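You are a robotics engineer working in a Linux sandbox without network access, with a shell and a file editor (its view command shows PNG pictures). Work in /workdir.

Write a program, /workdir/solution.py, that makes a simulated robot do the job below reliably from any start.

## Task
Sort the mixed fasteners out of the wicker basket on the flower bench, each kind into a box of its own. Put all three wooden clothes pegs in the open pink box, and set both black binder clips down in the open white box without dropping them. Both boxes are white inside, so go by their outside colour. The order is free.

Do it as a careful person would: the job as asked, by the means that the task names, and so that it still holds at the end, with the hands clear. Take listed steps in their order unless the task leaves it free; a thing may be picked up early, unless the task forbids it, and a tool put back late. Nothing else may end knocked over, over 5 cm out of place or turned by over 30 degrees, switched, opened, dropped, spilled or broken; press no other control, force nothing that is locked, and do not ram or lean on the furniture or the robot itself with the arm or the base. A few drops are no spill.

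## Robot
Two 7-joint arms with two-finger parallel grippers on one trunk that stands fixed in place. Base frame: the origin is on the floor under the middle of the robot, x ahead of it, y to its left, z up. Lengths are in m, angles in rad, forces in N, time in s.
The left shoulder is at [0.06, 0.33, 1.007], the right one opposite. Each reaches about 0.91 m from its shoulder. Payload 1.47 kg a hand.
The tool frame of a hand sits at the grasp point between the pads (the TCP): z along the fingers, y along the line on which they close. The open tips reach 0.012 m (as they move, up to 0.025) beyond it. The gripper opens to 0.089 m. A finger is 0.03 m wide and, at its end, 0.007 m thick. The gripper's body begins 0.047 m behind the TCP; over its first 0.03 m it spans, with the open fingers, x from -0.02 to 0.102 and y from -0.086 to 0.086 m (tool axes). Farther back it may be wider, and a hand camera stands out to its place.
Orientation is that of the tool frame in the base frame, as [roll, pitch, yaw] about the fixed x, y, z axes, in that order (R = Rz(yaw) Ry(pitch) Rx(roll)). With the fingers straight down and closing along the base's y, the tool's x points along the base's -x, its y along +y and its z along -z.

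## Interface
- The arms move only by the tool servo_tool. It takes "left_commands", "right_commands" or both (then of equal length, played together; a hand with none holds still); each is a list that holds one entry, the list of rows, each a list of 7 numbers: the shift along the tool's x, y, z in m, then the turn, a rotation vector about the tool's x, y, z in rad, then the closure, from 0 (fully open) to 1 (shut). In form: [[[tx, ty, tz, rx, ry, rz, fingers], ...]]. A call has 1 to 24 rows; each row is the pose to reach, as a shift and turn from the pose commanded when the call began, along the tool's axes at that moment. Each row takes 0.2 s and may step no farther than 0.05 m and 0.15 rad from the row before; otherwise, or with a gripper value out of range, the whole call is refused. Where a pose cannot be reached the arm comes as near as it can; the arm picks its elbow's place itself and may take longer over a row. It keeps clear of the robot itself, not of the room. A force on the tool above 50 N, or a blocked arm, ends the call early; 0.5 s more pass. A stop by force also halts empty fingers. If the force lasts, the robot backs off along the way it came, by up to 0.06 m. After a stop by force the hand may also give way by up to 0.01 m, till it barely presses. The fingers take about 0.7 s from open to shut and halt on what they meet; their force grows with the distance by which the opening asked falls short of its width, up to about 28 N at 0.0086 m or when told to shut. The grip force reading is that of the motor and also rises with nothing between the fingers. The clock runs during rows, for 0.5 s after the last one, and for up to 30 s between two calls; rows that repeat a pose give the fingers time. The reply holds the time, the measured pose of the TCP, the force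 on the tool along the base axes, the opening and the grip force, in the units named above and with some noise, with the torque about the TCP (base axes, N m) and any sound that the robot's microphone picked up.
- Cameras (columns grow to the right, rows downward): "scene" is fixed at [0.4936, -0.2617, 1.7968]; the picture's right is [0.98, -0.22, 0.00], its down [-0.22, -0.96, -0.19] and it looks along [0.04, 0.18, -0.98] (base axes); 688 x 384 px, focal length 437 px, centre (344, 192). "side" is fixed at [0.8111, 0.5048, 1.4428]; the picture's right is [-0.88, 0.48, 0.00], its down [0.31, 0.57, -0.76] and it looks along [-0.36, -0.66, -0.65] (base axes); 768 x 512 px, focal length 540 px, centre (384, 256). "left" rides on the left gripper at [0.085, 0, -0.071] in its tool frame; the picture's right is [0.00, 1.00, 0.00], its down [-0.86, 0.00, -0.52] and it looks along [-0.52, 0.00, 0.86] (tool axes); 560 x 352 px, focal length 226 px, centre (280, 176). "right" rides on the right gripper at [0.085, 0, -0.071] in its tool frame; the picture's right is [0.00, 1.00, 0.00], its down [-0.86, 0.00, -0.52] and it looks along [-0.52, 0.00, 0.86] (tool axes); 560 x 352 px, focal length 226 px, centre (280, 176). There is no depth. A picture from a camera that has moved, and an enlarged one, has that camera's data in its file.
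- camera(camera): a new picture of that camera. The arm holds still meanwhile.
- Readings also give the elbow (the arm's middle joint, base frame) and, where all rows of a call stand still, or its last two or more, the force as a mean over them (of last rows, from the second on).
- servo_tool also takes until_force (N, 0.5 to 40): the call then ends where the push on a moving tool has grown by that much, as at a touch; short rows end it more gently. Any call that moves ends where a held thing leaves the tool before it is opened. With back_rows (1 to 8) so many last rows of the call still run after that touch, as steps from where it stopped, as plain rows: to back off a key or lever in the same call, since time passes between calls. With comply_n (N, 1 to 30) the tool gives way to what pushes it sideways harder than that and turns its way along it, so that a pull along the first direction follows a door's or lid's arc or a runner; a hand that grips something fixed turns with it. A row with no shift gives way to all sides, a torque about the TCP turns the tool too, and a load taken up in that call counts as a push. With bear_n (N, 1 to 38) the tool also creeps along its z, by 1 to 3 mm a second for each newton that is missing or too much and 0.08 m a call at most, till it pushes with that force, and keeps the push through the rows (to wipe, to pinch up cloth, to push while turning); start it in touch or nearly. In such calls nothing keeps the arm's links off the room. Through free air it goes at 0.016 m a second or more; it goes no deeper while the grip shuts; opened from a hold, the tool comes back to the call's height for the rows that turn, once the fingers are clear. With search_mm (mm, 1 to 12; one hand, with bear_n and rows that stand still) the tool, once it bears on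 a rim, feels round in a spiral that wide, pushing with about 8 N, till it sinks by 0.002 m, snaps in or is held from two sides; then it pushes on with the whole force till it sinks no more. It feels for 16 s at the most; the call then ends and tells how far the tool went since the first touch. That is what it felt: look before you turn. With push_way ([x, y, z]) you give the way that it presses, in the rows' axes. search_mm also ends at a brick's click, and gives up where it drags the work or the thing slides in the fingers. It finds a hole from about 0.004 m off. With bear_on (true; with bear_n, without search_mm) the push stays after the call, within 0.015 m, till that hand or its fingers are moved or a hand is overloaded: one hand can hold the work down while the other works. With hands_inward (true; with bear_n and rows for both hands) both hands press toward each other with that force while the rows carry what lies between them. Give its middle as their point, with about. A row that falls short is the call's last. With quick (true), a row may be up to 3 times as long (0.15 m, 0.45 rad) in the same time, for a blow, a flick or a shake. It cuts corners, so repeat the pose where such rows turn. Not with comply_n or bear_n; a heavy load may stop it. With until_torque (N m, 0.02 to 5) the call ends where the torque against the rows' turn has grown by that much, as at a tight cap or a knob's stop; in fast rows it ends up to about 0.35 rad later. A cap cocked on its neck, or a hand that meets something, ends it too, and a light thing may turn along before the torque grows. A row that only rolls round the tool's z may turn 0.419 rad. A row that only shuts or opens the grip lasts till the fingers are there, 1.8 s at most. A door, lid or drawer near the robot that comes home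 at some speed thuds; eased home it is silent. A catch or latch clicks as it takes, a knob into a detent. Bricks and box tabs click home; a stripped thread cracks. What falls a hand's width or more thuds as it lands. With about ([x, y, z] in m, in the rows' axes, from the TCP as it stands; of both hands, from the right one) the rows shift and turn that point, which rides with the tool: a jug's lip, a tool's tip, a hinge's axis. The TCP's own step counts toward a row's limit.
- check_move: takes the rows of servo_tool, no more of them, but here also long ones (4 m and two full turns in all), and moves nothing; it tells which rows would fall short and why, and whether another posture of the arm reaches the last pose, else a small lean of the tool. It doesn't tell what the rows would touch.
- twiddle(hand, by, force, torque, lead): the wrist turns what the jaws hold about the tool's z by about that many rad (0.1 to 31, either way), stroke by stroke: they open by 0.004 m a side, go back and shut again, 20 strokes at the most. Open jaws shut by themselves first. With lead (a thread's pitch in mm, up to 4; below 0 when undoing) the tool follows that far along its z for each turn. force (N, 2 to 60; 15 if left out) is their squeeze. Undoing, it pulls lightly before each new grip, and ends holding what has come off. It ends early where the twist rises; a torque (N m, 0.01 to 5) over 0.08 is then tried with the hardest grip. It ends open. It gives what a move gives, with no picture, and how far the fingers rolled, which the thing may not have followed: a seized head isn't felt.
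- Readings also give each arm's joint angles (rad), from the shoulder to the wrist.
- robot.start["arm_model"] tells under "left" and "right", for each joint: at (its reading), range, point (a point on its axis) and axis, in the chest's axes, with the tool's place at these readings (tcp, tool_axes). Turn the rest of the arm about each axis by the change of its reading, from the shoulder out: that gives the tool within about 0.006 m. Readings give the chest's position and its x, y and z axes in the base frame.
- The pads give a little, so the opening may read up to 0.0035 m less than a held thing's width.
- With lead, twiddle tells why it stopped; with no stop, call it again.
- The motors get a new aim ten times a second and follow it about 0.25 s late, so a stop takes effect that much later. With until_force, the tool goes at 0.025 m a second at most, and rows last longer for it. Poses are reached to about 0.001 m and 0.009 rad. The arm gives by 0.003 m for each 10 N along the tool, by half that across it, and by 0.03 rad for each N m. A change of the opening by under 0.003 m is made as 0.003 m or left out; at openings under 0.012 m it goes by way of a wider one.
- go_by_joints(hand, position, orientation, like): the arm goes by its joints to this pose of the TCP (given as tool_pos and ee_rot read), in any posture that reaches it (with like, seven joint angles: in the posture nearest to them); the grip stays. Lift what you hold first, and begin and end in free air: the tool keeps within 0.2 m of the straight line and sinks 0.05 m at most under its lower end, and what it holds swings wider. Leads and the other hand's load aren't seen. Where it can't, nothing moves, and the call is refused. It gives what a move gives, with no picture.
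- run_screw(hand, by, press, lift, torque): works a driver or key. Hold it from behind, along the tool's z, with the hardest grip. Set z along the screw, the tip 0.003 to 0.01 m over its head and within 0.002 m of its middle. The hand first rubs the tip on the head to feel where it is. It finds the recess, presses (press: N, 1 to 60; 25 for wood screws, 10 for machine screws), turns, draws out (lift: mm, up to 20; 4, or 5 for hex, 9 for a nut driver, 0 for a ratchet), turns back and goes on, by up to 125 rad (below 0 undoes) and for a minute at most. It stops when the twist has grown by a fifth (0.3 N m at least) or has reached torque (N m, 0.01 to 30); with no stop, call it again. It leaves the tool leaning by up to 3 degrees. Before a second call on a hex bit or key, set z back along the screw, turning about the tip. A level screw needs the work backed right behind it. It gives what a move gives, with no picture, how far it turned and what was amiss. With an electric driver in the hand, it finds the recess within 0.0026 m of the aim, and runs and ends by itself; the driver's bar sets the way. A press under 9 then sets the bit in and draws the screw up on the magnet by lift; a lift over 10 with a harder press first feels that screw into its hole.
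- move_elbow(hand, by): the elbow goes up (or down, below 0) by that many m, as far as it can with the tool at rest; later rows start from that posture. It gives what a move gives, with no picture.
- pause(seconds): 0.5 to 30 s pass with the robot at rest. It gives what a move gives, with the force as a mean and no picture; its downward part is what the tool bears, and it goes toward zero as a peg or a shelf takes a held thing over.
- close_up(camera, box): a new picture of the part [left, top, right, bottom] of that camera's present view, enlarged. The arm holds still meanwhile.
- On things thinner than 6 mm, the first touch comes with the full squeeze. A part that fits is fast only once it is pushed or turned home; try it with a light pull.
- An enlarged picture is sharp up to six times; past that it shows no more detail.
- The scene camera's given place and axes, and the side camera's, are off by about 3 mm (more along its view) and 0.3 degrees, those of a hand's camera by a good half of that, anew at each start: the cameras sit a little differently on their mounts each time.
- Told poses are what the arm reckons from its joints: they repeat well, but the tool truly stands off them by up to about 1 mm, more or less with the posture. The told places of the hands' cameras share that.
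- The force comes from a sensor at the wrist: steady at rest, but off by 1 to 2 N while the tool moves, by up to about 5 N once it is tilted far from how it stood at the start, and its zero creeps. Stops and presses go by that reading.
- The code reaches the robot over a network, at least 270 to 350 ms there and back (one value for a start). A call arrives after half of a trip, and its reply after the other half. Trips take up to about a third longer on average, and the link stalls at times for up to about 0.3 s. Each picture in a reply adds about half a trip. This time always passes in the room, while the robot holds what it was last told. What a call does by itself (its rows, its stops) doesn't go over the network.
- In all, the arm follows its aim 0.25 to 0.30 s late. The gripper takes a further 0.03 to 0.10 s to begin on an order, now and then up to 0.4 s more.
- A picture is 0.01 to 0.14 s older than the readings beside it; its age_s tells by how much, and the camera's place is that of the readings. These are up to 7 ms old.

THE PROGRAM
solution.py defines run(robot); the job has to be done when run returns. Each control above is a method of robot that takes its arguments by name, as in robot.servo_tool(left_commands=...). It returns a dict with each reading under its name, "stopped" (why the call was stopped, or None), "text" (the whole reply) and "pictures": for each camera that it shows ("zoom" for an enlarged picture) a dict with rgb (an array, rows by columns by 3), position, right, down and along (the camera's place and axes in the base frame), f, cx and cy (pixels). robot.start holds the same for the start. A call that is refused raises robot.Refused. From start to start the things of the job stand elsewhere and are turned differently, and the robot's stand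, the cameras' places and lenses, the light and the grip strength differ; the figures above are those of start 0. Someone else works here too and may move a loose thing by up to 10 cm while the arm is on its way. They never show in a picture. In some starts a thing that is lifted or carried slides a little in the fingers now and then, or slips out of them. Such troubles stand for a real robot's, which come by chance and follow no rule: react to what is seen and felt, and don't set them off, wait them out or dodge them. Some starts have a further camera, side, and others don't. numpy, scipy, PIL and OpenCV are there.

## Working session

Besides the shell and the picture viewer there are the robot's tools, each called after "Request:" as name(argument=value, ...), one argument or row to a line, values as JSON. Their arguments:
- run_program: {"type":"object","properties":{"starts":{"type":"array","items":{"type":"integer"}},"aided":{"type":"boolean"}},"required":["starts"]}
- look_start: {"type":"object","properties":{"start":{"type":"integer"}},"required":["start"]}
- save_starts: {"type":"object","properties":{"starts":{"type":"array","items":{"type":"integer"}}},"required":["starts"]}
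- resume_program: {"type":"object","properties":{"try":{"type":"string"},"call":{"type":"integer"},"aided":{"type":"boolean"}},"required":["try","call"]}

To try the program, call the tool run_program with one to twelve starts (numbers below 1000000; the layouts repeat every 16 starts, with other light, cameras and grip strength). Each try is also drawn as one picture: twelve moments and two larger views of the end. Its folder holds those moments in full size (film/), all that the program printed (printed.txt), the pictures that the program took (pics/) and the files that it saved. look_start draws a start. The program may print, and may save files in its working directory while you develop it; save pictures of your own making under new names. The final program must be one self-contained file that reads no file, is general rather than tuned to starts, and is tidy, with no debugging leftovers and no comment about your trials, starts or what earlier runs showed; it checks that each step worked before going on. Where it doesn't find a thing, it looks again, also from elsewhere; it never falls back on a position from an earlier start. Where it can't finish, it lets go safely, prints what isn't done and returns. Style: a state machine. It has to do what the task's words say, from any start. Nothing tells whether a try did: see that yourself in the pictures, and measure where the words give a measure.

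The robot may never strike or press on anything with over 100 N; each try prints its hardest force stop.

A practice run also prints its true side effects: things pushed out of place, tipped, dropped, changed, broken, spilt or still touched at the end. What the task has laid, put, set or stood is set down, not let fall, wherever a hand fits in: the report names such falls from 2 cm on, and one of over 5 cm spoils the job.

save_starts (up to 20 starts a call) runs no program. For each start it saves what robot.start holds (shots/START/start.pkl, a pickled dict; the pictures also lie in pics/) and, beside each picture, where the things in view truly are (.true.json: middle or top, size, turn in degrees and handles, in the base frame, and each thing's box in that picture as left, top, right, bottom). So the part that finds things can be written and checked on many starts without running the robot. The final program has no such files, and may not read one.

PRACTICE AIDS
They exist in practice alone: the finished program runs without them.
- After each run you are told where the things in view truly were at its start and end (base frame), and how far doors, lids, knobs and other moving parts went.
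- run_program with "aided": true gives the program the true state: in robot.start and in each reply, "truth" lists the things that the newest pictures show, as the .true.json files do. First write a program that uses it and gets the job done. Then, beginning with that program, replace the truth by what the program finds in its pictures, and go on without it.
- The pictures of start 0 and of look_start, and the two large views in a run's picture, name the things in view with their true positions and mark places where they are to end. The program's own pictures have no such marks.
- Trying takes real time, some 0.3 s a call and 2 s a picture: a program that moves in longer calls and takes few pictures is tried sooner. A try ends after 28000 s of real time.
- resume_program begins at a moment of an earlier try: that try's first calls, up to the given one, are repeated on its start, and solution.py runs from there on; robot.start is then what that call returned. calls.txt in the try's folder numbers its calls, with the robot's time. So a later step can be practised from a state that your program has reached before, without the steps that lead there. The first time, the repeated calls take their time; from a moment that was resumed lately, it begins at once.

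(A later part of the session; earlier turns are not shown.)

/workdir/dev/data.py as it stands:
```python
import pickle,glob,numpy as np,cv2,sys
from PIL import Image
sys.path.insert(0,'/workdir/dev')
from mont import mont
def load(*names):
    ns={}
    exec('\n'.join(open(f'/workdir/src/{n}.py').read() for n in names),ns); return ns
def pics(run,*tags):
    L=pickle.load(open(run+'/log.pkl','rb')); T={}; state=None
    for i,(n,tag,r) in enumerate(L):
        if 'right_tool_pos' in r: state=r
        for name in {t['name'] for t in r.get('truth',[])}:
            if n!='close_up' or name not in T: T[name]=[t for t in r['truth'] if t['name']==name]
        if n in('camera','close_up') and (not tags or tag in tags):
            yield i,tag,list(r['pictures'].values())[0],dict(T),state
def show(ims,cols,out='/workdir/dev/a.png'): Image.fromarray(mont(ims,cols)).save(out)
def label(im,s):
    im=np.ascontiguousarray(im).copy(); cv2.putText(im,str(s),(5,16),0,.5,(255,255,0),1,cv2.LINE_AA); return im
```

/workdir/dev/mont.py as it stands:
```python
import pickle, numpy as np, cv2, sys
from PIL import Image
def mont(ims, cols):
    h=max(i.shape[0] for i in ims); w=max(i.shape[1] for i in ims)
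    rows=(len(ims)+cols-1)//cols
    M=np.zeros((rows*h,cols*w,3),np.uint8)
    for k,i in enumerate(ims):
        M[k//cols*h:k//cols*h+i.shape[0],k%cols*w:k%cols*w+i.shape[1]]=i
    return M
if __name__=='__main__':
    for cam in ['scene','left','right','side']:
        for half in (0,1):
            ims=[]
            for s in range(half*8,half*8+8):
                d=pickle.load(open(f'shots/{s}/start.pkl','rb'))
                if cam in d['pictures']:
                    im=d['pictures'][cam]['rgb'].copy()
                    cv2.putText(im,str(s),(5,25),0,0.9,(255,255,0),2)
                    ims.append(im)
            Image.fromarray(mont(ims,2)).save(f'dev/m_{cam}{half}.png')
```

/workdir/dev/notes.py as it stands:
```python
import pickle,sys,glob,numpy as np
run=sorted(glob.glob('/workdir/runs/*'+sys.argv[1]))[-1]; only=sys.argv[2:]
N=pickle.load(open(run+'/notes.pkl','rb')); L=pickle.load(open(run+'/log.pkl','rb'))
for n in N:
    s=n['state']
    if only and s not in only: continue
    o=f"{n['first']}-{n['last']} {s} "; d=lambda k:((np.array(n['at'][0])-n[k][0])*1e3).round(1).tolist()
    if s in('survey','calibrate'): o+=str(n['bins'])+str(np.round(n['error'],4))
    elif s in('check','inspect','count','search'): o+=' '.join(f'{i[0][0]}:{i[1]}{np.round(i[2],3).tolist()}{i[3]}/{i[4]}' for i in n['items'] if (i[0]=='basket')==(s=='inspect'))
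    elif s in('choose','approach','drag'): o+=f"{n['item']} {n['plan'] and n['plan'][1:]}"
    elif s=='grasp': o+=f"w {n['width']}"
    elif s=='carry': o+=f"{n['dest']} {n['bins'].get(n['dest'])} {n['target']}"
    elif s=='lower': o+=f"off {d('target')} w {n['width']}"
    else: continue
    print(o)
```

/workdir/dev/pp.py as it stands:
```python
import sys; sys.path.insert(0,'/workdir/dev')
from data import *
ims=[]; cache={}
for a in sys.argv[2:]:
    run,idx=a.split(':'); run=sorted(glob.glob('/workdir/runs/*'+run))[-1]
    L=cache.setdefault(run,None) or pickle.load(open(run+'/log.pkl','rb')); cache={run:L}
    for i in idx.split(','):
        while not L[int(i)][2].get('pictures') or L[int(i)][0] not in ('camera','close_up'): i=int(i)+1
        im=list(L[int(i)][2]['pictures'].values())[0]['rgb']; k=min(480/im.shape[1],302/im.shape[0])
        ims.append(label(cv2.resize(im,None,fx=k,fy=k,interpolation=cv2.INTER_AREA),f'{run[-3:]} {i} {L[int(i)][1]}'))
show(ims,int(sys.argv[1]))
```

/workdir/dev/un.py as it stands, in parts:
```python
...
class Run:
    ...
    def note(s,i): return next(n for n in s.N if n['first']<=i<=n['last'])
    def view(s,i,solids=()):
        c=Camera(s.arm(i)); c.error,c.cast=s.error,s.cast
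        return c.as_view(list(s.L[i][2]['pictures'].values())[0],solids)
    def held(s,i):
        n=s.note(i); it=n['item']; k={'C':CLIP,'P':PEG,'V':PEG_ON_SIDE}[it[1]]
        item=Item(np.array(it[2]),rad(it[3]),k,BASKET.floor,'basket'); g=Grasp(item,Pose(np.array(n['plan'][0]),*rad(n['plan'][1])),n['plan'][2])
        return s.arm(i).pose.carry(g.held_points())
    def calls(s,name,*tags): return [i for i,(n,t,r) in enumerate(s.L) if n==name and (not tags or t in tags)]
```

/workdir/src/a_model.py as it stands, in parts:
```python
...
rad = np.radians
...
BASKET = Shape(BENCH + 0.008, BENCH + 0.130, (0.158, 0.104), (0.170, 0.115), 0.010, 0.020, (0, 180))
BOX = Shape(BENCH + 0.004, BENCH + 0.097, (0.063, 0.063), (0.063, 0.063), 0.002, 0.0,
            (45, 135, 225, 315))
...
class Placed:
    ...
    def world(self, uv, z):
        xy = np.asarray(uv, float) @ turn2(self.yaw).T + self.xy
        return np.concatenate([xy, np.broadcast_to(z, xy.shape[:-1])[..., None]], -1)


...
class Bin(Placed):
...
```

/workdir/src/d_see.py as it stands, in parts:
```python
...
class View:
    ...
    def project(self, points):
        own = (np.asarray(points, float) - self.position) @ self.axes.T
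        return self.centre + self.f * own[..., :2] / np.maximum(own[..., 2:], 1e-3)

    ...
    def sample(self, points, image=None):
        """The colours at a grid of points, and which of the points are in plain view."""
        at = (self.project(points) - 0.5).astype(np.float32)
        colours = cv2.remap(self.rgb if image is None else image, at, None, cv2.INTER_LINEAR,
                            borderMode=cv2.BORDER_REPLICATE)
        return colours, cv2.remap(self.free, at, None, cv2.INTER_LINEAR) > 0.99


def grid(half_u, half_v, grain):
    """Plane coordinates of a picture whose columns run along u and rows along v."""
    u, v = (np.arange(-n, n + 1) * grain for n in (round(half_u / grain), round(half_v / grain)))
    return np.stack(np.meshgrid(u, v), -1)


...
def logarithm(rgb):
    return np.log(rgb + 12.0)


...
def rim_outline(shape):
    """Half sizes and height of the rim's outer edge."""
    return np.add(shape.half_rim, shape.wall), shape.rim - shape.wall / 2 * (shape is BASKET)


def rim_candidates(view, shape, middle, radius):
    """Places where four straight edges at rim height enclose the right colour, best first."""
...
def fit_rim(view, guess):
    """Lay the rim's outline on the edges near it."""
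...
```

Request:
run_program(
  starts=[97,101,102,103,104,106],
)

```text
start 97: the program ran to its end; ended at 360 s after 132 calls; force stops 0; side effects: none; picture: runs/021_start97/film.png
truly, at the start (base frame, m): clothes peg middle [0.525, 0.08, 0.751], turned -90.0 degrees; gift box middle [0.5, -0.386, 0.788], turned -71.0 degrees; clothes peg middle [0.585, 0.01, 0.751], turned -90.0 degrees; clothes peg middle [0.55, 0.16, 0.751], turned -90.0 degrees; binder clip middle [0.58, 0.095, 0.751], turned -90.0 degrees; gift box middle [0.436, -0.183, 0.788], turned -79.0 degrees; binder clip middle [0.53, 0.01, 0.751], turned -90.0 degrees; wicker basket middle [0.53, 0.1, 0.805], turned -90.0 degrees; clothes peg jaw middle [0.525, 0.075, 0.76], turned to -0.0 degrees (shut 0.0, open 17.0); clothes peg jaw middle [0.55, 0.155, 0.76], turned to -0.0 degrees (shut 0.0, open 17.0); binder clip jaw middle [0.53, 0.005, 0.761], turned to -0.0 degrees (shut 0.0, open 28.0); binder clip jaw middle [0.58, 0.09, 0.761], turned to -0.0 degrees (shut 0.0, open 28.0); clothes peg jaw middle [0.585, 0.005, 0.76], turned to -0.0 degrees (shut 0.0, open 17.0)
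truly, at the end (base frame, m): clothes peg middle [0.477, -0.365, 0.747], turned -117.0 degrees; gift box middle [0.5, -0.386, 0.788], turned -71.0 degrees; clothes peg middle [0.508, -0.367, 0.747], turned -115.0 degrees; clothes peg middle [0.528, -0.391, 0.747], turned -114.0 degrees; binder clip middle [0.424, -0.203, 0.747], turned 57.0 degrees; gift box middle [0.436, -0.183, 0.788], turned -79.0 degrees; binder clip middle [0.46, -0.147, 0.747], turned -124.0 degrees; binder clip jaw middle [0.426, -0.199, 0.757], turned to -0.0 degrees (shut 0.0, open 28.0); binder clip jaw middle [0.458, -0.151, 0.757], turned to -0.0 degrees (shut 0.0, open 28.0); clothes peg jaw middle [0.475, -0.369, 0.756], turned to -0.0 degrees (shut 0.0, open 17.0); clothes peg jaw middle [0.506, -0.371, 0.756], turned to -0.0 degrees (shut 0.0, open 17.0); clothes peg jaw middle [0.527, -0.395, 0.756], turned to -0.0 degrees (shut 0.0, open 17.0); wicker basket middle [0.53, 0.1, 0.805], turned -90.0 degrees
truly, parts that move: clothes peg jaw turns from 0 (shut) to 17 (open) degrees: -0 at the start, -0 to -0 on the way, -0 at the end; clothes peg jaw turns from 0 (shut) to 17 (open) degrees: -0 at the start, -0 to -0 on the way, -0 at the end; binder clip jaw turns from 0 (shut) to 28 (open) degrees: -0 at the start, -0 to -0 on the way, -0 at the end; binder clip jaw turns from 0 (shut) to 28 (open) degrees: -0 at the start, -0 to -0 on the way, -0 at the end; clothes peg jaw turns from 0 (shut) to 17 (open) degrees: -0 at the start, -0 to -0 on the way, -0 at the end; binder clip jaw turns from 0 (shut) to 28 (open) degrees: -0 at the start, -0 to -0 on the way, -0 at the end; clothes peg jaw turns from 0 (shut) to 17 (open) degrees: -0 at the start, -0 to -0 on the way, -0 at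 the end; tool drawer slides from 0 (shut) to 300 (open) mm: 0 at the start, 0 to 0 on the way, 0 at the end
Done: three pegs are in the pink box and two clips in the white one.
su grP+ grP+ grC+ grP+ grC+ co

start 101: the program ran to its end; ended at 354 s after 132 calls; force stops 0; side effects: none; picture: runs/021_start101/film.png
truly, at the start (base frame, m): clothes peg middle [0.525, 0.13, 0.751], turned -90.0 degrees; gift box middle [0.618, -0.17, 0.788], turned -83.0 degrees; clothes peg middle [0.585, 0.06, 0.751], turned -90.0 degrees; clothes peg middle [0.55, 0.21, 0.751], turned -90.0 degrees; binder clip middle [0.58, 0.145, 0.751], turned -90.0 degrees; gift box middle [0.437, -0.194, 0.788], turned 106.0 degrees; binder clip middle [0.53, 0.06, 0.751], turned -90.0 degrees; wicker basket middle [0.53, 0.15, 0.805], turned -90.0 degrees; clothes peg jaw middle [0.55, 0.205, 0.76], turned to -0.0 degrees (shut 0.0, open 17.0); clothes peg jaw middle [0.525, 0.125, 0.76], turned to -0.0 degrees (shut 0.0, open 17.0); binder clip jaw middle [0.58, 0.14, 0.761], turned to -0.0 degrees (shut 0.0, open 28.0); binder clip jaw middle [0.53, 0.055, 0.761], turned to -0.0 degrees (shut 0.0, open 28.0); clothes peg jaw middle [0.585, 0.055, 0.76], turned to -0.0 degrees (shut 0.0, open 17.0)
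truly, at the end (base frame, m): clothes peg middle [0.6, -0.146, 0.747], turned -130.0 degrees; gift box middle [0.618, -0.17, 0.788], turned -83.0 degrees; clothes peg middle [0.63, -0.154, 0.747], turned -129.0 degrees; clothes peg middle [0.646, -0.181, 0.747], turned -127.0 degrees; binder clip middle [0.427, -0.214, 0.747], turned 62.0 degrees; gift box middle [0.437, -0.194, 0.788], turned 106.0 degrees; binder clip middle [0.458, -0.155, 0.747], turned -119.0 degrees; binder clip jaw middle [0.429, -0.21, 0.757], turned to -0.0 degrees (shut 0.0, open 28.0); binder clip jaw middle [0.456, -0.159, 0.757], turned to -0.0 degrees (shut 0.0, open 28.0); clothes peg jaw middle [0.597, -0.149, 0.756], turned to -0.0 degrees (shut 0.0, open 17.0); clothes peg jaw middle [0.628, -0.158, 0.756], turned to -0.0 degrees (shut 0.0, open 17.0); clothes peg jaw middle [0.644, -0.184, 0.756], turned to -0.0 degrees (shut 0.0, open 17.0)
truly, parts that move: clothes peg jaw turns from 0 (shut) to 17 (open) degrees: -0 at the start, -0 to -0 on the way, -0 at the end; clothes peg jaw turns from 0 (shut) to 17 (open) degrees: -0 at the start, -0 to -0 on the way, -0 at the end; binder clip jaw turns from 0 (shut) to 28 (open) degrees: -0 at the start, -0 to -0 on the way, -0 at the end; binder clip jaw turns from 0 (shut) to 28 (open) degrees: -0 at the start, -0 to -0 on the way, -0 at the end; clothes peg jaw turns from 0 (shut) to 17 (open) degrees: -0 at the start, -0 to -0 on the way, -0 at the end; tool drawer slides from 0 (shut) to 300 (open) mm: 0 at the start, 0 to 0 on the way, 0 at the end; binder clip jaw turns from 0 (shut) to 28 (open) degrees: -0 at the start, -0 to -0 on the way, -0 at the end; ribbon drawer slides from 0 (shut) to 300 (open) mm: 0 at the start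, 0 to 0 on the way, 0 at the end
Done: three pegs are in the pink box and two clips in the white one.
su grP+ grP+ grC+ grP+ grC+ co

start 102: the program ran to its end; ended at 349 s after 133 calls; force stops 0; side effects: none; picture: runs/021_start102/film.png
truly, at the start (base frame, m): clothes peg middle [0.475, 0.08, 0.751], turned -90.0 degrees; gift box middle [0.489, -0.384, 0.788], turned -25.0 degrees; clothes peg middle [0.535, 0.01, 0.751], turned -90.0 degrees; clothes peg middle [0.5, 0.16, 0.751], turned -90.0 degrees; binder clip middle [0.53, 0.095, 0.751], turned -90.0 degrees; gift box middle [0.433, -0.163, 0.788], turned 4.0 degrees; binder clip middle [0.48, 0.01, 0.751], turned -90.0 degrees; wicker basket middle [0.48, 0.1, 0.805], turned -90.0 degrees; clothes peg jaw middle [0.475, 0.075, 0.76], turned to -0.0 degrees (shut 0.0, open 17.0); clothes peg jaw middle [0.5, 0.155, 0.76], turned to -0.0 degrees (shut 0.0, open 17.0); binder clip jaw middle [0.53, 0.09, 0.761], turned to -0.0 degrees (shut 0.0, open 28.0); binder clip jaw middle [0.48, 0.005, 0.761], turned to -0.0 degrees (shut 0.0, open 28.0); clothes peg jaw middle [0.535, 0.005, 0.76], turned to -0.0 degrees (shut 0.0, open 17.0)
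truly, at the end (base frame, m): clothes peg middle [0.51, -0.409, 0.747], turned -159.0 degrees; gift box middle [0.489, -0.384, 0.788], turned -25.0 degrees; clothes peg middle [0.508, -0.374, 0.747], turned -160.0 degrees; clothes peg middle [0.49, -0.357, 0.747], turned -161.0 degrees; binder clip middle [0.452, -0.178, 0.747], turned 140.0 degrees; gift box middle [0.433, -0.163, 0.788], turned 4.0 degrees; binder clip middle [0.399, -0.135, 0.747], turned -41.0 degrees; binder clip jaw middle [0.402, -0.138, 0.757], turned to -0.0 degrees (shut 0.0, open 28.0); binder clip jaw middle [0.449, -0.175, 0.757], turned to -0.0 degrees (shut 0.0, open 28.0); clothes peg jaw middle [0.486, -0.358, 0.756], turned to -0.0 degrees (shut 0.0, open 17.0); clothes peg jaw middle [0.504, -0.376, 0.756], turned to -0.0 degrees (shut 0.0, open 17.0); wicker basket middle [0.48, 0.1, 0.805], turned -90.0 degrees; clothes peg jaw middle [0.506, -0.41, 0.756], turned to -0.0 degrees (shut 0.0, open 17.0)
truly, parts that move: clothes peg jaw turns from 0 (shut) to 17 (open) degrees: -0 at the start, -0 to -0 on the way, -0 at the end; clothes peg jaw turns from 0 (shut) to 17 (open) degrees: -0 at the start, -0 to -0 on the way, -0 at the end; binder clip jaw turns from 0 (shut) to 28 (open) degrees: -0 at the start, -0 to -0 on the way, -0 at the end; binder clip jaw turns from 0 (shut) to 28 (open) degrees: -0 at the start, -0 to -0 on the way, -0 at the end; clothes peg jaw turns from 0 (shut) to 17 (open) degrees: -0 at the start, -0 to -0 on the way, -0 at the end; binder clip jaw turns from 0 (shut) to 28 (open) degrees: -0 at the start, -0 to -0 on the way, -0 at the end; tool drawer slides from 0 (shut) to 300 (open) mm: 0 at the start, 0 to 0 on the way, 0 at the end; ribbon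 drawer slides from 0 (shut) to 300 (open) mm: 0 at the start, 0 to 0 on the way, 0 at the end
Done: three pegs are in the pink box and two clips in the white one.
su grP+ grP+ grC+ grP+ grC+ co

start 103: the program ran to its end; ended at 344 s after 131 calls; force stops 0; side effects: none; picture: runs/021_start103/film.png
truly, at the start (base frame, m): clothes peg middle [0.525, 0.03, 0.751], turned -90.0 degrees; gift box middle [0.543, -0.458, 0.788], turned -69.0 degrees; clothes peg middle [0.585, -0.04, 0.751], turned -90.0 degrees; clothes peg middle [0.55, 0.11, 0.751], turned -90.0 degrees; binder clip middle [0.58, 0.045, 0.751], turned -90.0 degrees; gift box middle [0.476, -0.235, 0.788], turned -97.0 degrees; binder clip middle [0.53, -0.04, 0.751], turned -90.0 degrees; wicker basket middle [0.53, 0.05, 0.805], turned -90.0 degrees; clothes peg jaw middle [0.525, 0.025, 0.76], turned to -0.0 degrees (shut 0.0, open 17.0); clothes peg jaw middle [0.55, 0.105, 0.76], turned to -0.0 degrees (shut 0.0, open 17.0); binder clip jaw middle [0.53, -0.045, 0.761], turned to -0.0 degrees (shut 0.0, open 28.0); binder clip jaw middle [0.58, 0.04, 0.761], turned to -0.0 degrees (shut 0.0, open 28.0); clothes peg jaw middle [0.585, -0.045, 0.76], turned to -0.0 degrees (shut 0.0, open 17.0)
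truly, at the end (base frame, m): clothes peg middle [0.573, -0.46, 0.747], turned -113.0 degrees; gift box middle [0.543, -0.458, 0.788], turned -69.0 degrees; clothes peg middle [0.544, -0.437, 0.747], turned -108.0 degrees; clothes peg middle [0.52, -0.438, 0.747], turned -115.0 degrees; binder clip middle [0.473, -0.264, 0.747], turned 130.0 degrees; gift box middle [0.476, -0.235, 0.788], turned -97.0 degrees; binder clip middle [0.511, -0.207, 0.747], turned -141.0 degrees; binder clip jaw middle [0.47, -0.261, 0.757], turned to -0.0 degrees (shut 0.0, open 28.0); binder clip jaw middle [0.508, -0.21, 0.757], turned to -0.0 degrees (shut 0.0, open 28.0); clothes peg jaw middle [0.518, -0.442, 0.756], turned to -0.0 degrees (shut 0.0, open 17.0); clothes peg jaw middle [0.543, -0.441, 0.756], turned to -0.0 degrees (shut 0.0, open 17.0); wicker basket middle [0.53, 0.05, 0.805], turned -90.0 degrees; clothes peg jaw middle [0.571, -0.464, 0.756], turned to -0.0 degrees (shut 0.0, open 17.0)
truly, parts that move: clothes peg jaw turns from 0 (shut) to 17 (open) degrees: -0 at the start, -0 to -0 on the way, -0 at the end; clothes peg jaw turns from 0 (shut) to 17 (open) degrees: -0 at the start, -0 to -0 on the way, -0 at the end; binder clip jaw turns from 0 (shut) to 28 (open) degrees: -0 at the start, -0 to -0 on the way, -0 at the end; binder clip jaw turns from 0 (shut) to 28 (open) degrees: -0 at the start, -0 to -0 on the way, -0 at the end; clothes peg jaw turns from 0 (shut) to 17 (open) degrees: -0 at the start, -0 to -0 on the way, -0 at the end; binder clip jaw turns from 0 (shut) to 28 (open) degrees: -0 at the start, -0 to -0 on the way, -0 at the end; tool drawer slides from 0 (shut) to 300 (open) mm: 0 at the start, 0 to 0 on the way, 0 at the end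; ribbon drawer slides from 0 (shut) to 300 (open) mm: 0 at the start, 0 to 0 on the way, 0 at the end
Done: three pegs are in the pink box and two clips in the white one.
su grP+ grP+ grC+ grP+ grC+ co

start 104: the program ran to its end; ended at 1870 s after 661 calls; force stops 0; side effects: none; picture: runs/021_start104/film.png
truly, at the start (base frame, m): clothes peg middle [0.475, 0.08, 0.751], turned -90.0 degrees; gift box middle [0.525, -0.389, 0.788], turned -81.0 degrees; clothes peg middle [0.535, 0.01, 0.751], turned -90.0 degrees; clothes peg middle [0.5, 0.16, 0.751], turned -90.0 degrees; binder clip middle [0.53, 0.095, 0.751], turned -90.0 degrees; gift box middle [0.499, -0.173, 0.788], turned 167.0 degrees; binder clip middle [0.48, 0.01, 0.751], turned -90.0 degrees; wicker basket middle [0.48, 0.1, 0.805], turned -90.0 degrees; clothes peg jaw middle [0.475, 0.075, 0.76], turned to -0.0 degrees (shut 0.0, open 17.0); clothes peg jaw middle [0.5, 0.155, 0.76], turned to -0.0 degrees (shut 0.0, open 17.0); binder clip jaw middle [0.53, 0.09, 0.761], turned to -0.0 degrees (shut 0.0, open 28.0); binder clip jaw middle [0.48, 0.005, 0.761], turned to -0.0 degrees (shut 0.0, open 28.0); clothes peg jaw middle [0.535, 0.005, 0.76], turned to -0.0 degrees (shut 0.0, open 17.0)
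truly, at the end (base frame, m): clothes peg middle [0.552, -0.398, 0.747], turned -125.0 degrees; gift box middle [0.525, -0.389, 0.788], turned -81.0 degrees; clothes peg middle [0.532, -0.369, 0.747], turned -123.0 degrees; clothes peg middle [0.507, -0.364, 0.747], turned -127.0 degrees; binder clip middle [0.48, 0.069, 0.751], turned -91.0 degrees; gift box middle [0.499, -0.173, 0.788], turned 167.0 degrees; binder clip middle [0.534, -0.149, 0.747], turned -148.0 degrees; wicker basket middle [0.48, 0.1, 0.805], turned -90.0 degrees; binder clip jaw middle [0.48, 0.065, 0.761], turned to -0.0 degrees (shut 0.0, open 28.0); binder clip jaw middle [0.53, -0.151, 0.757], turned to -0.0 degrees (shut 0.0, open 28.0)
truly, parts that move: clothes peg jaw turns from 0 (shut) to 17 (open) degrees: -0 at the start, -0 to -0 on the way, -0 at the end; clothes peg jaw turns from 0 (shut) to 17 (open) degrees: -0 at the start, -0 to -0 on the way, -0 at the end; binder clip jaw turns from 0 (shut) to 28 (open) degrees: -0 at the start, -0 to -0 on the way, -0 at the end; binder clip jaw turns from 0 (shut) to 28 (open) degrees: -0 at the start, -0 to -0 on the way, -0 at the end; clothes peg jaw turns from 0 (shut) to 17 (open) degrees: -0 at the start, -0 to -0 on the way, -0 at the end; binder clip jaw turns from 0 (shut) to 28 (open) degrees: -0 at the start, -0 to -0 on the way, -0 at the end; clothes peg jaw turns from 0 (shut) to 17 (open) degrees: -0 at the start, -0 to -0 on the way, -0 at the end; tool drawer slides from 0 (shut) to 300 (open) mm: 0 at the start, 0 to 0 on the way, 0 at the end
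Not done: 1 binder clip(s) not seen in the white box.
su grP+ grP+ grC+ grP+ grC+ grC+ grC+ grC+ grC+ grC+ grC+ grC+ grC+ grC+ grC+ grC+ grC+ grC+ grC+ grC+ grC+ grC+ grC+ grC+ grC+ grC+ grC+ grC+ grC+ grC+

start 106: the program ran to its end; ended at 342 s after 130 calls; force stops 0; side effects: none; picture: runs/021_start106/film.png
truly, at the start (base frame, m): clothes peg middle [0.475, 0.08, 0.751], turned -90.0 degrees; gift box middle [0.563, -0.173, 0.788], turned -14.0 degrees; clothes peg middle [0.535, 0.01, 0.751], turned -90.0 degrees; clothes peg middle [0.5, 0.16, 0.751], turned -90.0 degrees; binder clip middle [0.53, 0.095, 0.751], turned -90.0 degrees; gift box middle [0.392, -0.357, 0.788], turned -172.0 degrees; binder clip middle [0.48, 0.01, 0.751], turned -90.0 degrees; wicker basket middle [0.48, 0.1, 0.805], turned -90.0 degrees; clothes peg jaw middle [0.475, 0.076, 0.76], turned to -0.0 degrees (shut 0.0, open 17.0); clothes peg jaw middle [0.5, 0.156, 0.76], turned to -0.0 degrees (shut 0.0, open 17.0); binder clip jaw middle [0.53, 0.091, 0.761], turned to -0.0 degrees (shut 0.0, open 28.0); binder clip jaw middle [0.48, 0.006, 0.761], turned to -0.0 degrees (shut 0.0, open 28.0); clothes peg jaw middle [0.535, 0.006, 0.76], turned to -0.0 degrees (shut 0.0, open 17.0)
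truly, at the end (base frame, m): clothes peg middle [0.556, -0.144, 0.747], turned -151.0 degrees; gift box middle [0.563, -0.173, 0.788], turned -14.0 degrees; clothes peg middle [0.578, -0.16, 0.747], turned -149.0 degrees; clothes peg middle [0.585, -0.192, 0.747], turned -148.0 degrees; binder clip middle [0.38, -0.376, 0.747], turned 54.0 degrees; gift box middle [0.392, -0.357, 0.788], turned -172.0 degrees; binder clip middle [0.419, -0.323, 0.747], turned -129.0 degrees; binder clip jaw middle [0.382, -0.373, 0.757], turned to -0.0 degrees (shut 0.0, open 28.0); binder clip jaw middle [0.416, -0.327, 0.757], turned to -0.0 degrees (shut 0.0, open 28.0); clothes peg jaw middle [0.581, -0.194, 0.756], turned to -0.0 degrees (shut 0.0, open 17.0); clothes peg jaw middle [0.552, -0.146, 0.756], turned to -0.0 degrees (shut 0.0, open 17.0); clothes peg jaw middle [0.575, -0.162, 0.756], turned to -0.0 degrees (shut 0.0, open 17.0)
truly, parts that move: clothes peg jaw turns from 0 (shut) to 17 (open) degrees: -0 at the start, -0 to -0 on the way, -0 at the end; clothes peg jaw turns from 0 (shut) to 17 (open) degrees: -0 at the start, -0 to -0 on the way, -0 at the end; binder clip jaw turns from 0 (shut) to 28 (open) degrees: -0 at the start, -0 to -0 on the way, -0 at the end; binder clip jaw turns from 0 (shut) to 28 (open) degrees: -0 at the start, -0 to -0 on the way, -0 at the end; clothes peg jaw turns from 0 (shut) to 17 (open) degrees: -0 at the start, -0 to -0 on the way, -0 at the end; binder clip jaw turns from 0 (shut) to 28 (open) degrees: -0 at the start, -0 to -0 on the way, -0 at the end; clothes peg jaw turns from 0 (shut) to 17 (open) degrees: -0 at the start, -0 to -0 on the way, -0 at the end; clothes peg jaw turns from 0 (shut) to 17 (open) degrees: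 -0 at the start, -0 to -0 on the way, -0 at the end
Done: three pegs are in the pink box and two clips in the white one.
su grP+ grP+ grC+ grP+ grC+ co
```

```bash
cd /workdir/dev && python3 notes.py 021_start104 | head -60 | cut -c1-230
```

```text
2-6 survey {'basket': ([0.4791, 0.1006], 89.5), 'white': ([0.4949, -0.1703], 76.3), 'pink': ([0.5199, -0.3842], 8.4)}[0. 0. 0.]
7-11 calibrate {'basket': ([0.4791, 0.1006], 89.5), 'white': ([0.4974, -0.1738], 76.2), 'pink': ([0.5199, -0.3842], 8.4)}[ 0.0012  0.0007 -0.0003]
12-11 check 
12-14 inspect b:C[0.528, 0.081]88/0.93 b:C[0.478, -0.003]90/0.92 b:P[0.533, 0.01]89/0.91 b:P[0.473, 0.079]89/0.89 b:P[0.498, 0.159]90/0.87
15-14 choose ('basket', 'P', [0.4984, 0.1592], 90, 0.87) ([89.5, 15.0, 0.0], np.float64(0.022))
15-17 approach ('basket', 'P', [0.4984, 0.1602], 90, 0.94) ([89.5, 15.0, 0.0], np.float64(0.022))
18-22 grasp w 0.0095
23-25 carry pink ([0.5244, -0.3883], 8.2) ([0.5119, -0.3693, 0.7768], [53.2, 10.0, 14.0])
26-28 lower off [-0.1, -0.1, -2.3] w 0.0095
31-33 check p:P[0.506, -0.364]53/0.9
34-36 inspect b:C[0.528, 0.081]87/0.94 b:P[0.533, 0.01]90/0.93 b:C[0.478, -0.002]90/0.92 b:P[0.474, 0.079]90/0.88
37-36 choose ('basket', 'P', [0.4739, 0.079], 90, 0.88) ([89.5, 15.0, 0.0], np.float64(0.022))
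37-39 approach ('basket', 'P', [0.4739, 0.08], 90, 0.94) ([89.5, 15.0, 0.0], np.float64(0.022))
40-44 grasp w 0.0095
45-47 carry pink ([0.5245, -0.3879], 8.3) ([0.5462, -0.3945, 0.7768], [53.3, 10.0, -14.0])
48-50 lower off [-0.3, 0.2, -2.7] w 0.0095
53-55 check p:P[0.507, -0.363]53/0.89 p:P[0.55, -0.398]54/0.88
56-58 inspect b:P[0.532, 0.01]90/0.92 b:C[0.527, 0.081]87/0.92 b:C[0.478, -0.002]90/0.9
59-58 choose ('basket', 'C', [0.4781, -0.0023], 90, 0.9) ([89.6, 0.0, 0.0], np.float64(0.044))
59-61 approach ('basket', 'C', [0.4791, -0.0033], 90, 0.86) ([89.6, 0.0, 0.0], np.float64(0.044))
62-66 grasp w 0.032
67-69 carry white ([0.4983, -0.1718], 76.2) ([0.5159, -0.1612, 0.772], [31.2, 20.0, 0.0])
70-72 lower off [-0.7, -0.2, 0.3] w 0.032
75-77 check p:P[0.507, -0.363]53/0.89 p:P[0.55, -0.398]54/0.88 w:C[0.519, -0.157]32/0.87
78-80 inspect b:C[0.528, 0.081]88/0.94 b:P[0.532, 0.01]90/0.93
81-80 choose ('basket', 'P', [0.532, 0.0104], 90, 0.93) ([89.6, 5.0, -12.0], np.float64(0.022))
81-83 approach ('basket', 'P', [0.5339, 0.0095], 88, 0.94) ([88.0, 5.0, -12.0], np.float64(0.022))
84-88 grasp w 0.01
89-91 carry pink ([0.5239, -0.3875], 8.3) ([0.5317, -0.3771, 0.7804], [53.3, 15.0, 0.0])
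92-94 lower off [0.5, -0.2, 0.6] w 0.01
97-99 check w:C[0.519, -0.157]32/0.87 p:P[0.531, -0.368]57/0.93 p:P[0.55, -0.398]54/0.88 p:P[0.506, -0.363]53/0.88
100-102 inspect b:C[0.528, 0.08]89/0.92
103-102 choose ('basket', 'C', [0.5278, 0.0803], 89, 0.92) ([88.7, 0.0, -12.0], np.float64(0.044))
103-105 approach ('basket', 'C', [0.5288, 0.0811], 88, 0.86) ([88.1, 0.0, -12.0], np.float64(0.044))
106-110 grasp w 0.0337
111-118 carry basket ([0.4789, 0.1005], 89.6) ([0.3974, -0.2511, 0.7763], [-135.4, 5.0, 0.0])
119-124 carry basket ([0.4788, 0.1008], 89.7) ([0.4786, 0.0723, 0.7796], [89.7, 0.0, 0.0])
125-126 lower off [-0.4, 0.1, 2.5] w 0.0332
129-128 check w:C[0.418, -0.228]46/0.87 p:P[0.531, -0.368]57/0.93 p:P[0.55, -0.398]54/0.88 p:P[0.506, -0.363]53/0.88
129-131 inspect b:C[0.476, 0.073]91/0.86
132-131 choose ('basket', 'C', [0.4763, 0.073], 91, 0.86) ([91.3, 15.0, 0.0], np.float64(0.044))
132-134 approach ('basket', 'C', [0.4763, 0.073], 91, 0.91) ([91.3, 15.0, 0.0], np.float64(0.044))
135-139 grasp w 0.032
140-146 carry basket ([0.4786, 0.1007], 89.6) ([0.3944, -0.254, 0.7766], [-135.4, 10.0, 0.0])
147-152 carry basket ([0.479, 0.1007], 89.6) ([0.4787, 0.0521, 0.7769], [89.6, 15.0, 0.0])
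153-154 lower off [-0.4, 0.0, 0.9] w 0.032
157-156 check w:C[0.418, -0.228]46/0.87 p:P[0.531, -0.368]57/0.93 p:P[0.55, -0.398]54/0.88 p:P[0.506, -0.363]53/0.88
157-159 inspect b:C[0.476, 0.056]89/0.89
160-159 choose ('basket', 'C', [0.4762, 0.0555], 89, 0.89) ([89.5, 15.0, 0.0], np.float64(0.044))
160-162 approach ('basket', 'C', [0.4761, 0.0554], 88, 0.88) ([88.4, 15.0, 0.0], np.float64(0.044))
163-167 grasp w 0.032
168-174 carry basket ([0.4786, 0.1005], 89.6) ([0.3944, -0.254, 0.7766], [-135.4, 10.0, 0.0])
175-180 carry basket ([0.479, 0.1008], 89.6) ([0.4787, 0.0522, 0.7769], [89.6, 15.0, 0.0])
181-182 lower off [0.6, -0.3, 0.1] w 0.032
185-184 check w:C[0.418, -0.228]46/0.87 p:P[0.531, -0.368]57/0.93 p:P[0.55, -0.398]54/0.88 p:P[0.506, -0.363]53/0.88
185-187 inspect b:C[0.477, 0.057]90/0.9
188-187 choose ('basket', 'C', [0.4774, 0.0567], 90, 0.9) ([89.6, 15.0, 0.0], np.float64(0.044))
188-190 approach ('basket', 'C', [0.4783, 0.0557], 90, 0.89) ([89.6, 15.0, 0.0], np.float64(0.044))
191-195 grasp w 0.032
196-202 carry basket ([0.4787, 0.1007], 89.6) ([0.3944, -0.254, 0.7766], [-135.4, 10.0, 0.0])Traceback (most recent call last):
  File "/workdir/dev/notes.py", line 15, in <module>
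    print(o)
    ~~~~~^^^
BrokenPipeError: [Errno 32] Broken pipe
```

```bash
cd /workdir/dev && python3 pp.py 3 021_start104:68,75,112,114,116,118,141,143,145
```

```text
(no output)
```

View /workdir/dev/a.png

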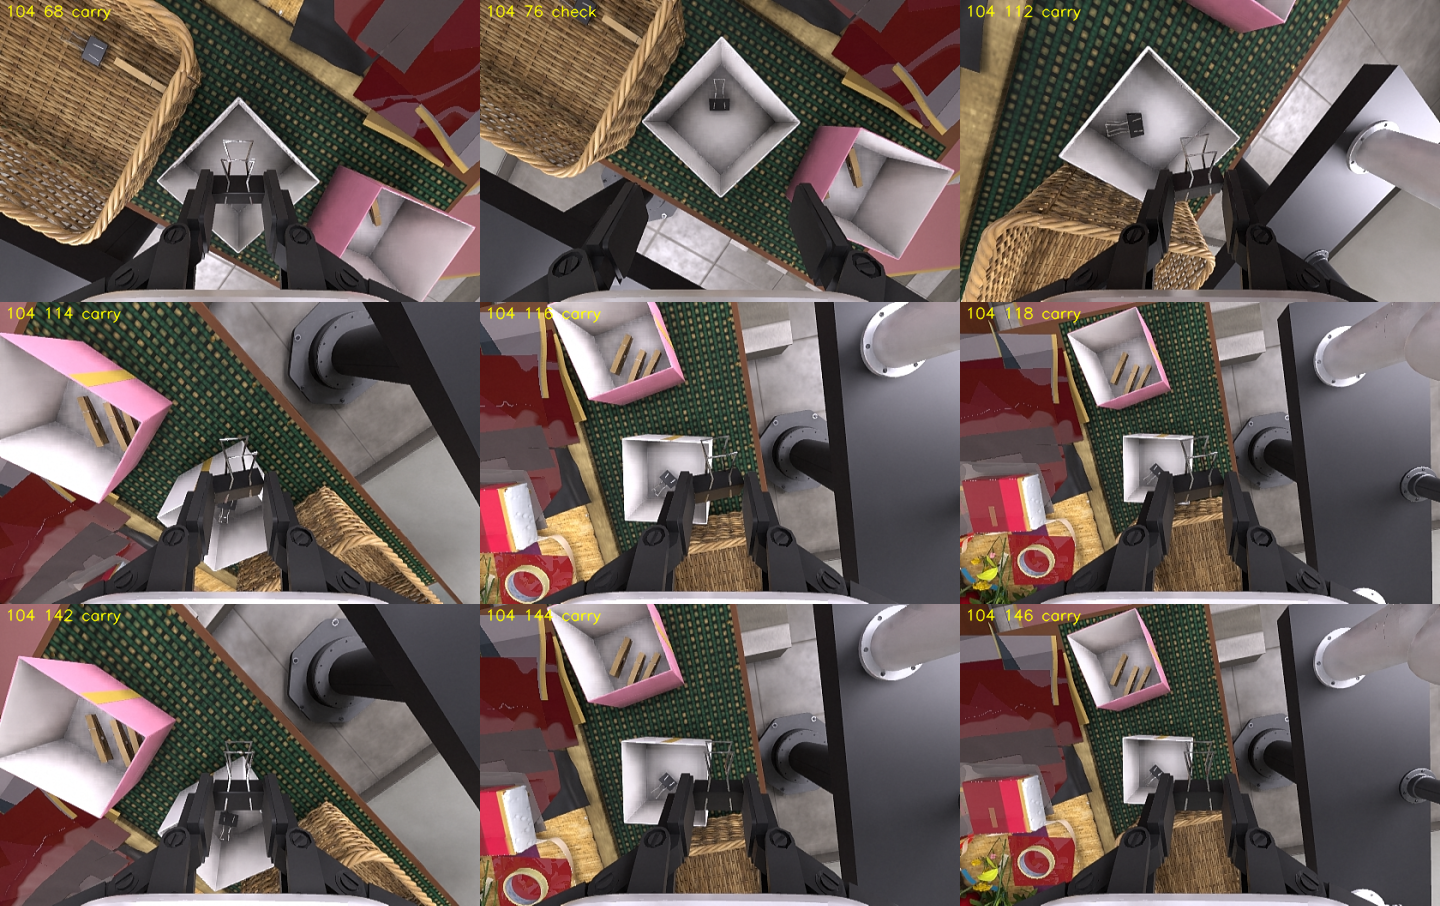

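```bash
cd /workdir/dev && cat data.py | head -60; cat un.py | head -70
```

```text
import pickle,glob,numpy as np,cv2,sys
from PIL import Image
sys.path.insert(0,'/workdir/dev')
from mont import mont
def load(*names):
    ns={}
    exec('\n'.join(open(f'/workdir/src/{n}.py').read() for n in names),ns); return ns
def pics(run,*tags):
    L=pickle.load(open(run+'/log.pkl','rb')); T={}; state=None
    for i,(n,tag,r) in enumerate(L):
        if 'right_tool_pos' in r: state=r
        for name in {t['name'] for t in r.get('truth',[])}:
            if n!='close_up' or name not in T: T[name]=[t for t in r['truth'] if t['name']==name]
        if n in('camera','close_up') and (not tags or tag in tags):
            yield i,tag,list(r['pictures'].values())[0],dict(T),state
def show(ims,cols,out='/workdir/dev/a.png'): Image.fromarray(mont(ims,cols)).save(out)
def label(im,s):
    im=np.ascontiguousarray(im).copy(); cv2.putText(im,str(s),(5,16),0,.5,(255,255,0),1,cv2.LINE_AA); return im
"""Helpers for unaided runs: rebuild views from a log."""
import sys,glob,pickle,time,types
sys.path.insert(0,'/workdir/dev')
from data import load,show,label,np,cv2
globals().update(load('a_model','b_plan','d_see','e_items','f_arm'))
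class Run:
    def __init__(s,name):
        s.path=sorted(glob.glob('/workdir/runs/*'+name))[-1]; s.name=s.path.split('/')[-1]
        s.L=pickle.load(open(s.path+'/log.pkl','rb')); s.N=pickle.load(open(s.path+'/notes.pkl','rb'))
        cal=[n for n in s.N if n['state']=='calibrate'][-1]; s.error,s.cast=np.array(cal['error']),np.array(cal['cast'])
        s.bins={k:Bin(np.array(v[0]),rad(v[1]),BASKET if k=='basket' else BOX) for k,v in next(n for n in s.N if n['state']=='carry')['bins'].items()}
    def arm(s,i):
        while 'right_tool_pos' not in s.L[i][2]: i-=1
        return Arm(types.SimpleNamespace(start=s.L[i][2]),'right')
    def note(s,i): return next(n for n in s.N if n['first']<=i<=n['last'])
    def view(s,i,solids=()):
        c=Camera(s.arm(i)); c.error,c.cast=s.error,s.cast
        return c.as_view(list(s.L[i][2]['pictures'].values())[0],solids)
    def held(s,i):
        n=s.note(i); it=n['item']; k={'C':CLIP,'P':PEG,'V':PEG_ON_SIDE}[it[1]]
        item=Item(np.array(it[2]),rad(it[3]),k,BASKET.floor,'basket'); g=Grasp(item,Pose(np.array(n['plan'][0]),*rad(n['plan'][1])),n['plan'][2])
        return s.arm(i).pose.carry(g.held_points())
    def calls(s,name,*tags): return [i for i,(n,t,r) in enumerate(s.L) if n==name and (not tags or t in tags)]
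```

```bash
cd /workdir/dev && cat > t_104.py <<'E'
from un import *
r=Run('021_start104'); ims=[]
old=Bin(np.array([0.4983,-0.1718]),rad(76.2),BOX)
for i in (112,):
    v=r.view(i,[r.held(i)])
    def draw(f,s):
        im=v.rgb.clip(0,255).astype(np.uint8).copy(); im[v.free<.5]//=2
        h,z=rim_outline(BOX); p=v.project(f.bin.world(h*np.array([(1,1),(1,-1),(-1,-1),(-1,1)]),z))
        cv2.polylines(im,[(p*16).astype(np.int32)],True,(255,0,0),1,cv2.LINE_AA,4); ims.append(label(im,s))
    f=fit_rim(v,old); print('unmoved',f.bin.xy,np.degrees(f.bin.yaw),f.excess,f.seen,f.met,f.certain,f.plausible); draw(f,'unmoved')
    for s,g in rim_candidates(v,BOX,old.xy,0.125)[:3]:
        f=fit_rim(v,g); print(s,f.bin.xy,np.degrees(f.bin.yaw),f.excess,f.seen,f.met,f.certain); draw(f,round(s,2))
show(ims,2)
E
python3 t_104.py
```

```text
unmoved [ 0.49826047 -0.17381572] 76.19858198320722 -0.00015157993511715734 [4 0 6 6] [4 0 6 6] False True
0.19251134991645813 [ 0.49827099 -0.17377881] 76.19107921014607 -0.0001290400370843555 [4 0 6 6] [4 0 6 6] False
0.15896467864513397 [ 0.40041547 -0.24822653] -0.39036199559690893 -0.0025264484380339933 [4 1 6 6] [4 1 6 5] True
```

View /workdir/dev/a.png

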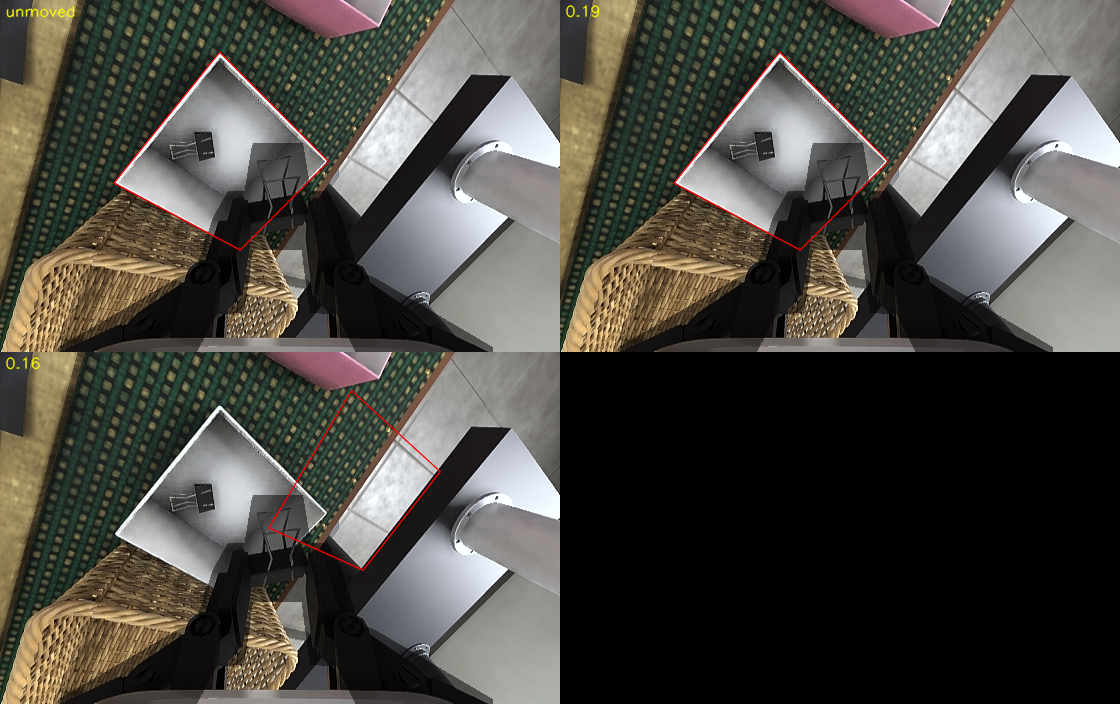

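```bash
cd /workdir/dev && cat > t_false.py <<'E'
from un import *
import sys
from multiprocessing import Pool
cv2.setNumThreads(1)
def measures(v,b):
    half,z=rim_outline(b.shape)
    rgb,seen=v.sample(b.world(grid(*(half-0.012),0.002),z))
    if seen.sum()<20: return 0,0,0
    c=(tan_coloured if b.shape is BASKET else whitish)(rgb)
    lg=logarithm(rgb.mean(-1)); sl=np.hypot(*np.gradient(lg))
    return c[seen].mean(), np.mean(sl[seen]<0.05), np.mean((c*(sl<0.05))[seen])
def one(name):
    r=Run(name); out=[]
    truth=r.bins
    for i in r.calls('camera','carry','check','count','calibrate')[:22]:
        n=r.note(i)
        v=r.view(i,[r.held(i)] if n['state']=='carry' else [])
        boxes=[truth['pink'],truth['white']]
        old=min(boxes,key=lambda b:np.linalg.norm(b.xy-v.position[:2]))
        for s,g in [(9,old)]+rim_candidates(v,BOX,old.xy,0.125)[:3]:
            f=fit_rim(v,g); d=min(np.linalg.norm(f.bin.xy-b.xy) for b in boxes)
            out.append((name,i,n['state'],s,d,f.excess,f.seen,f.met,*measures(v,f.bin)))
    return out
if __name__=='__main__':
    names=[p.split('/')[-1] for g in sys.argv[1:] for p in sorted(glob.glob('/workdir/runs/'+g+'*'))]
    with Pool(2) as p: R=sum(p.map(one,names,1),[])
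    pickle.dump(R,open('false.pkl','wb')); print(len(R))
E
time python3 t_false.py 014 015 017 021
```

```text
1314
real	1m5.621s
user	2m4.492s
sys	0m0.924s
```

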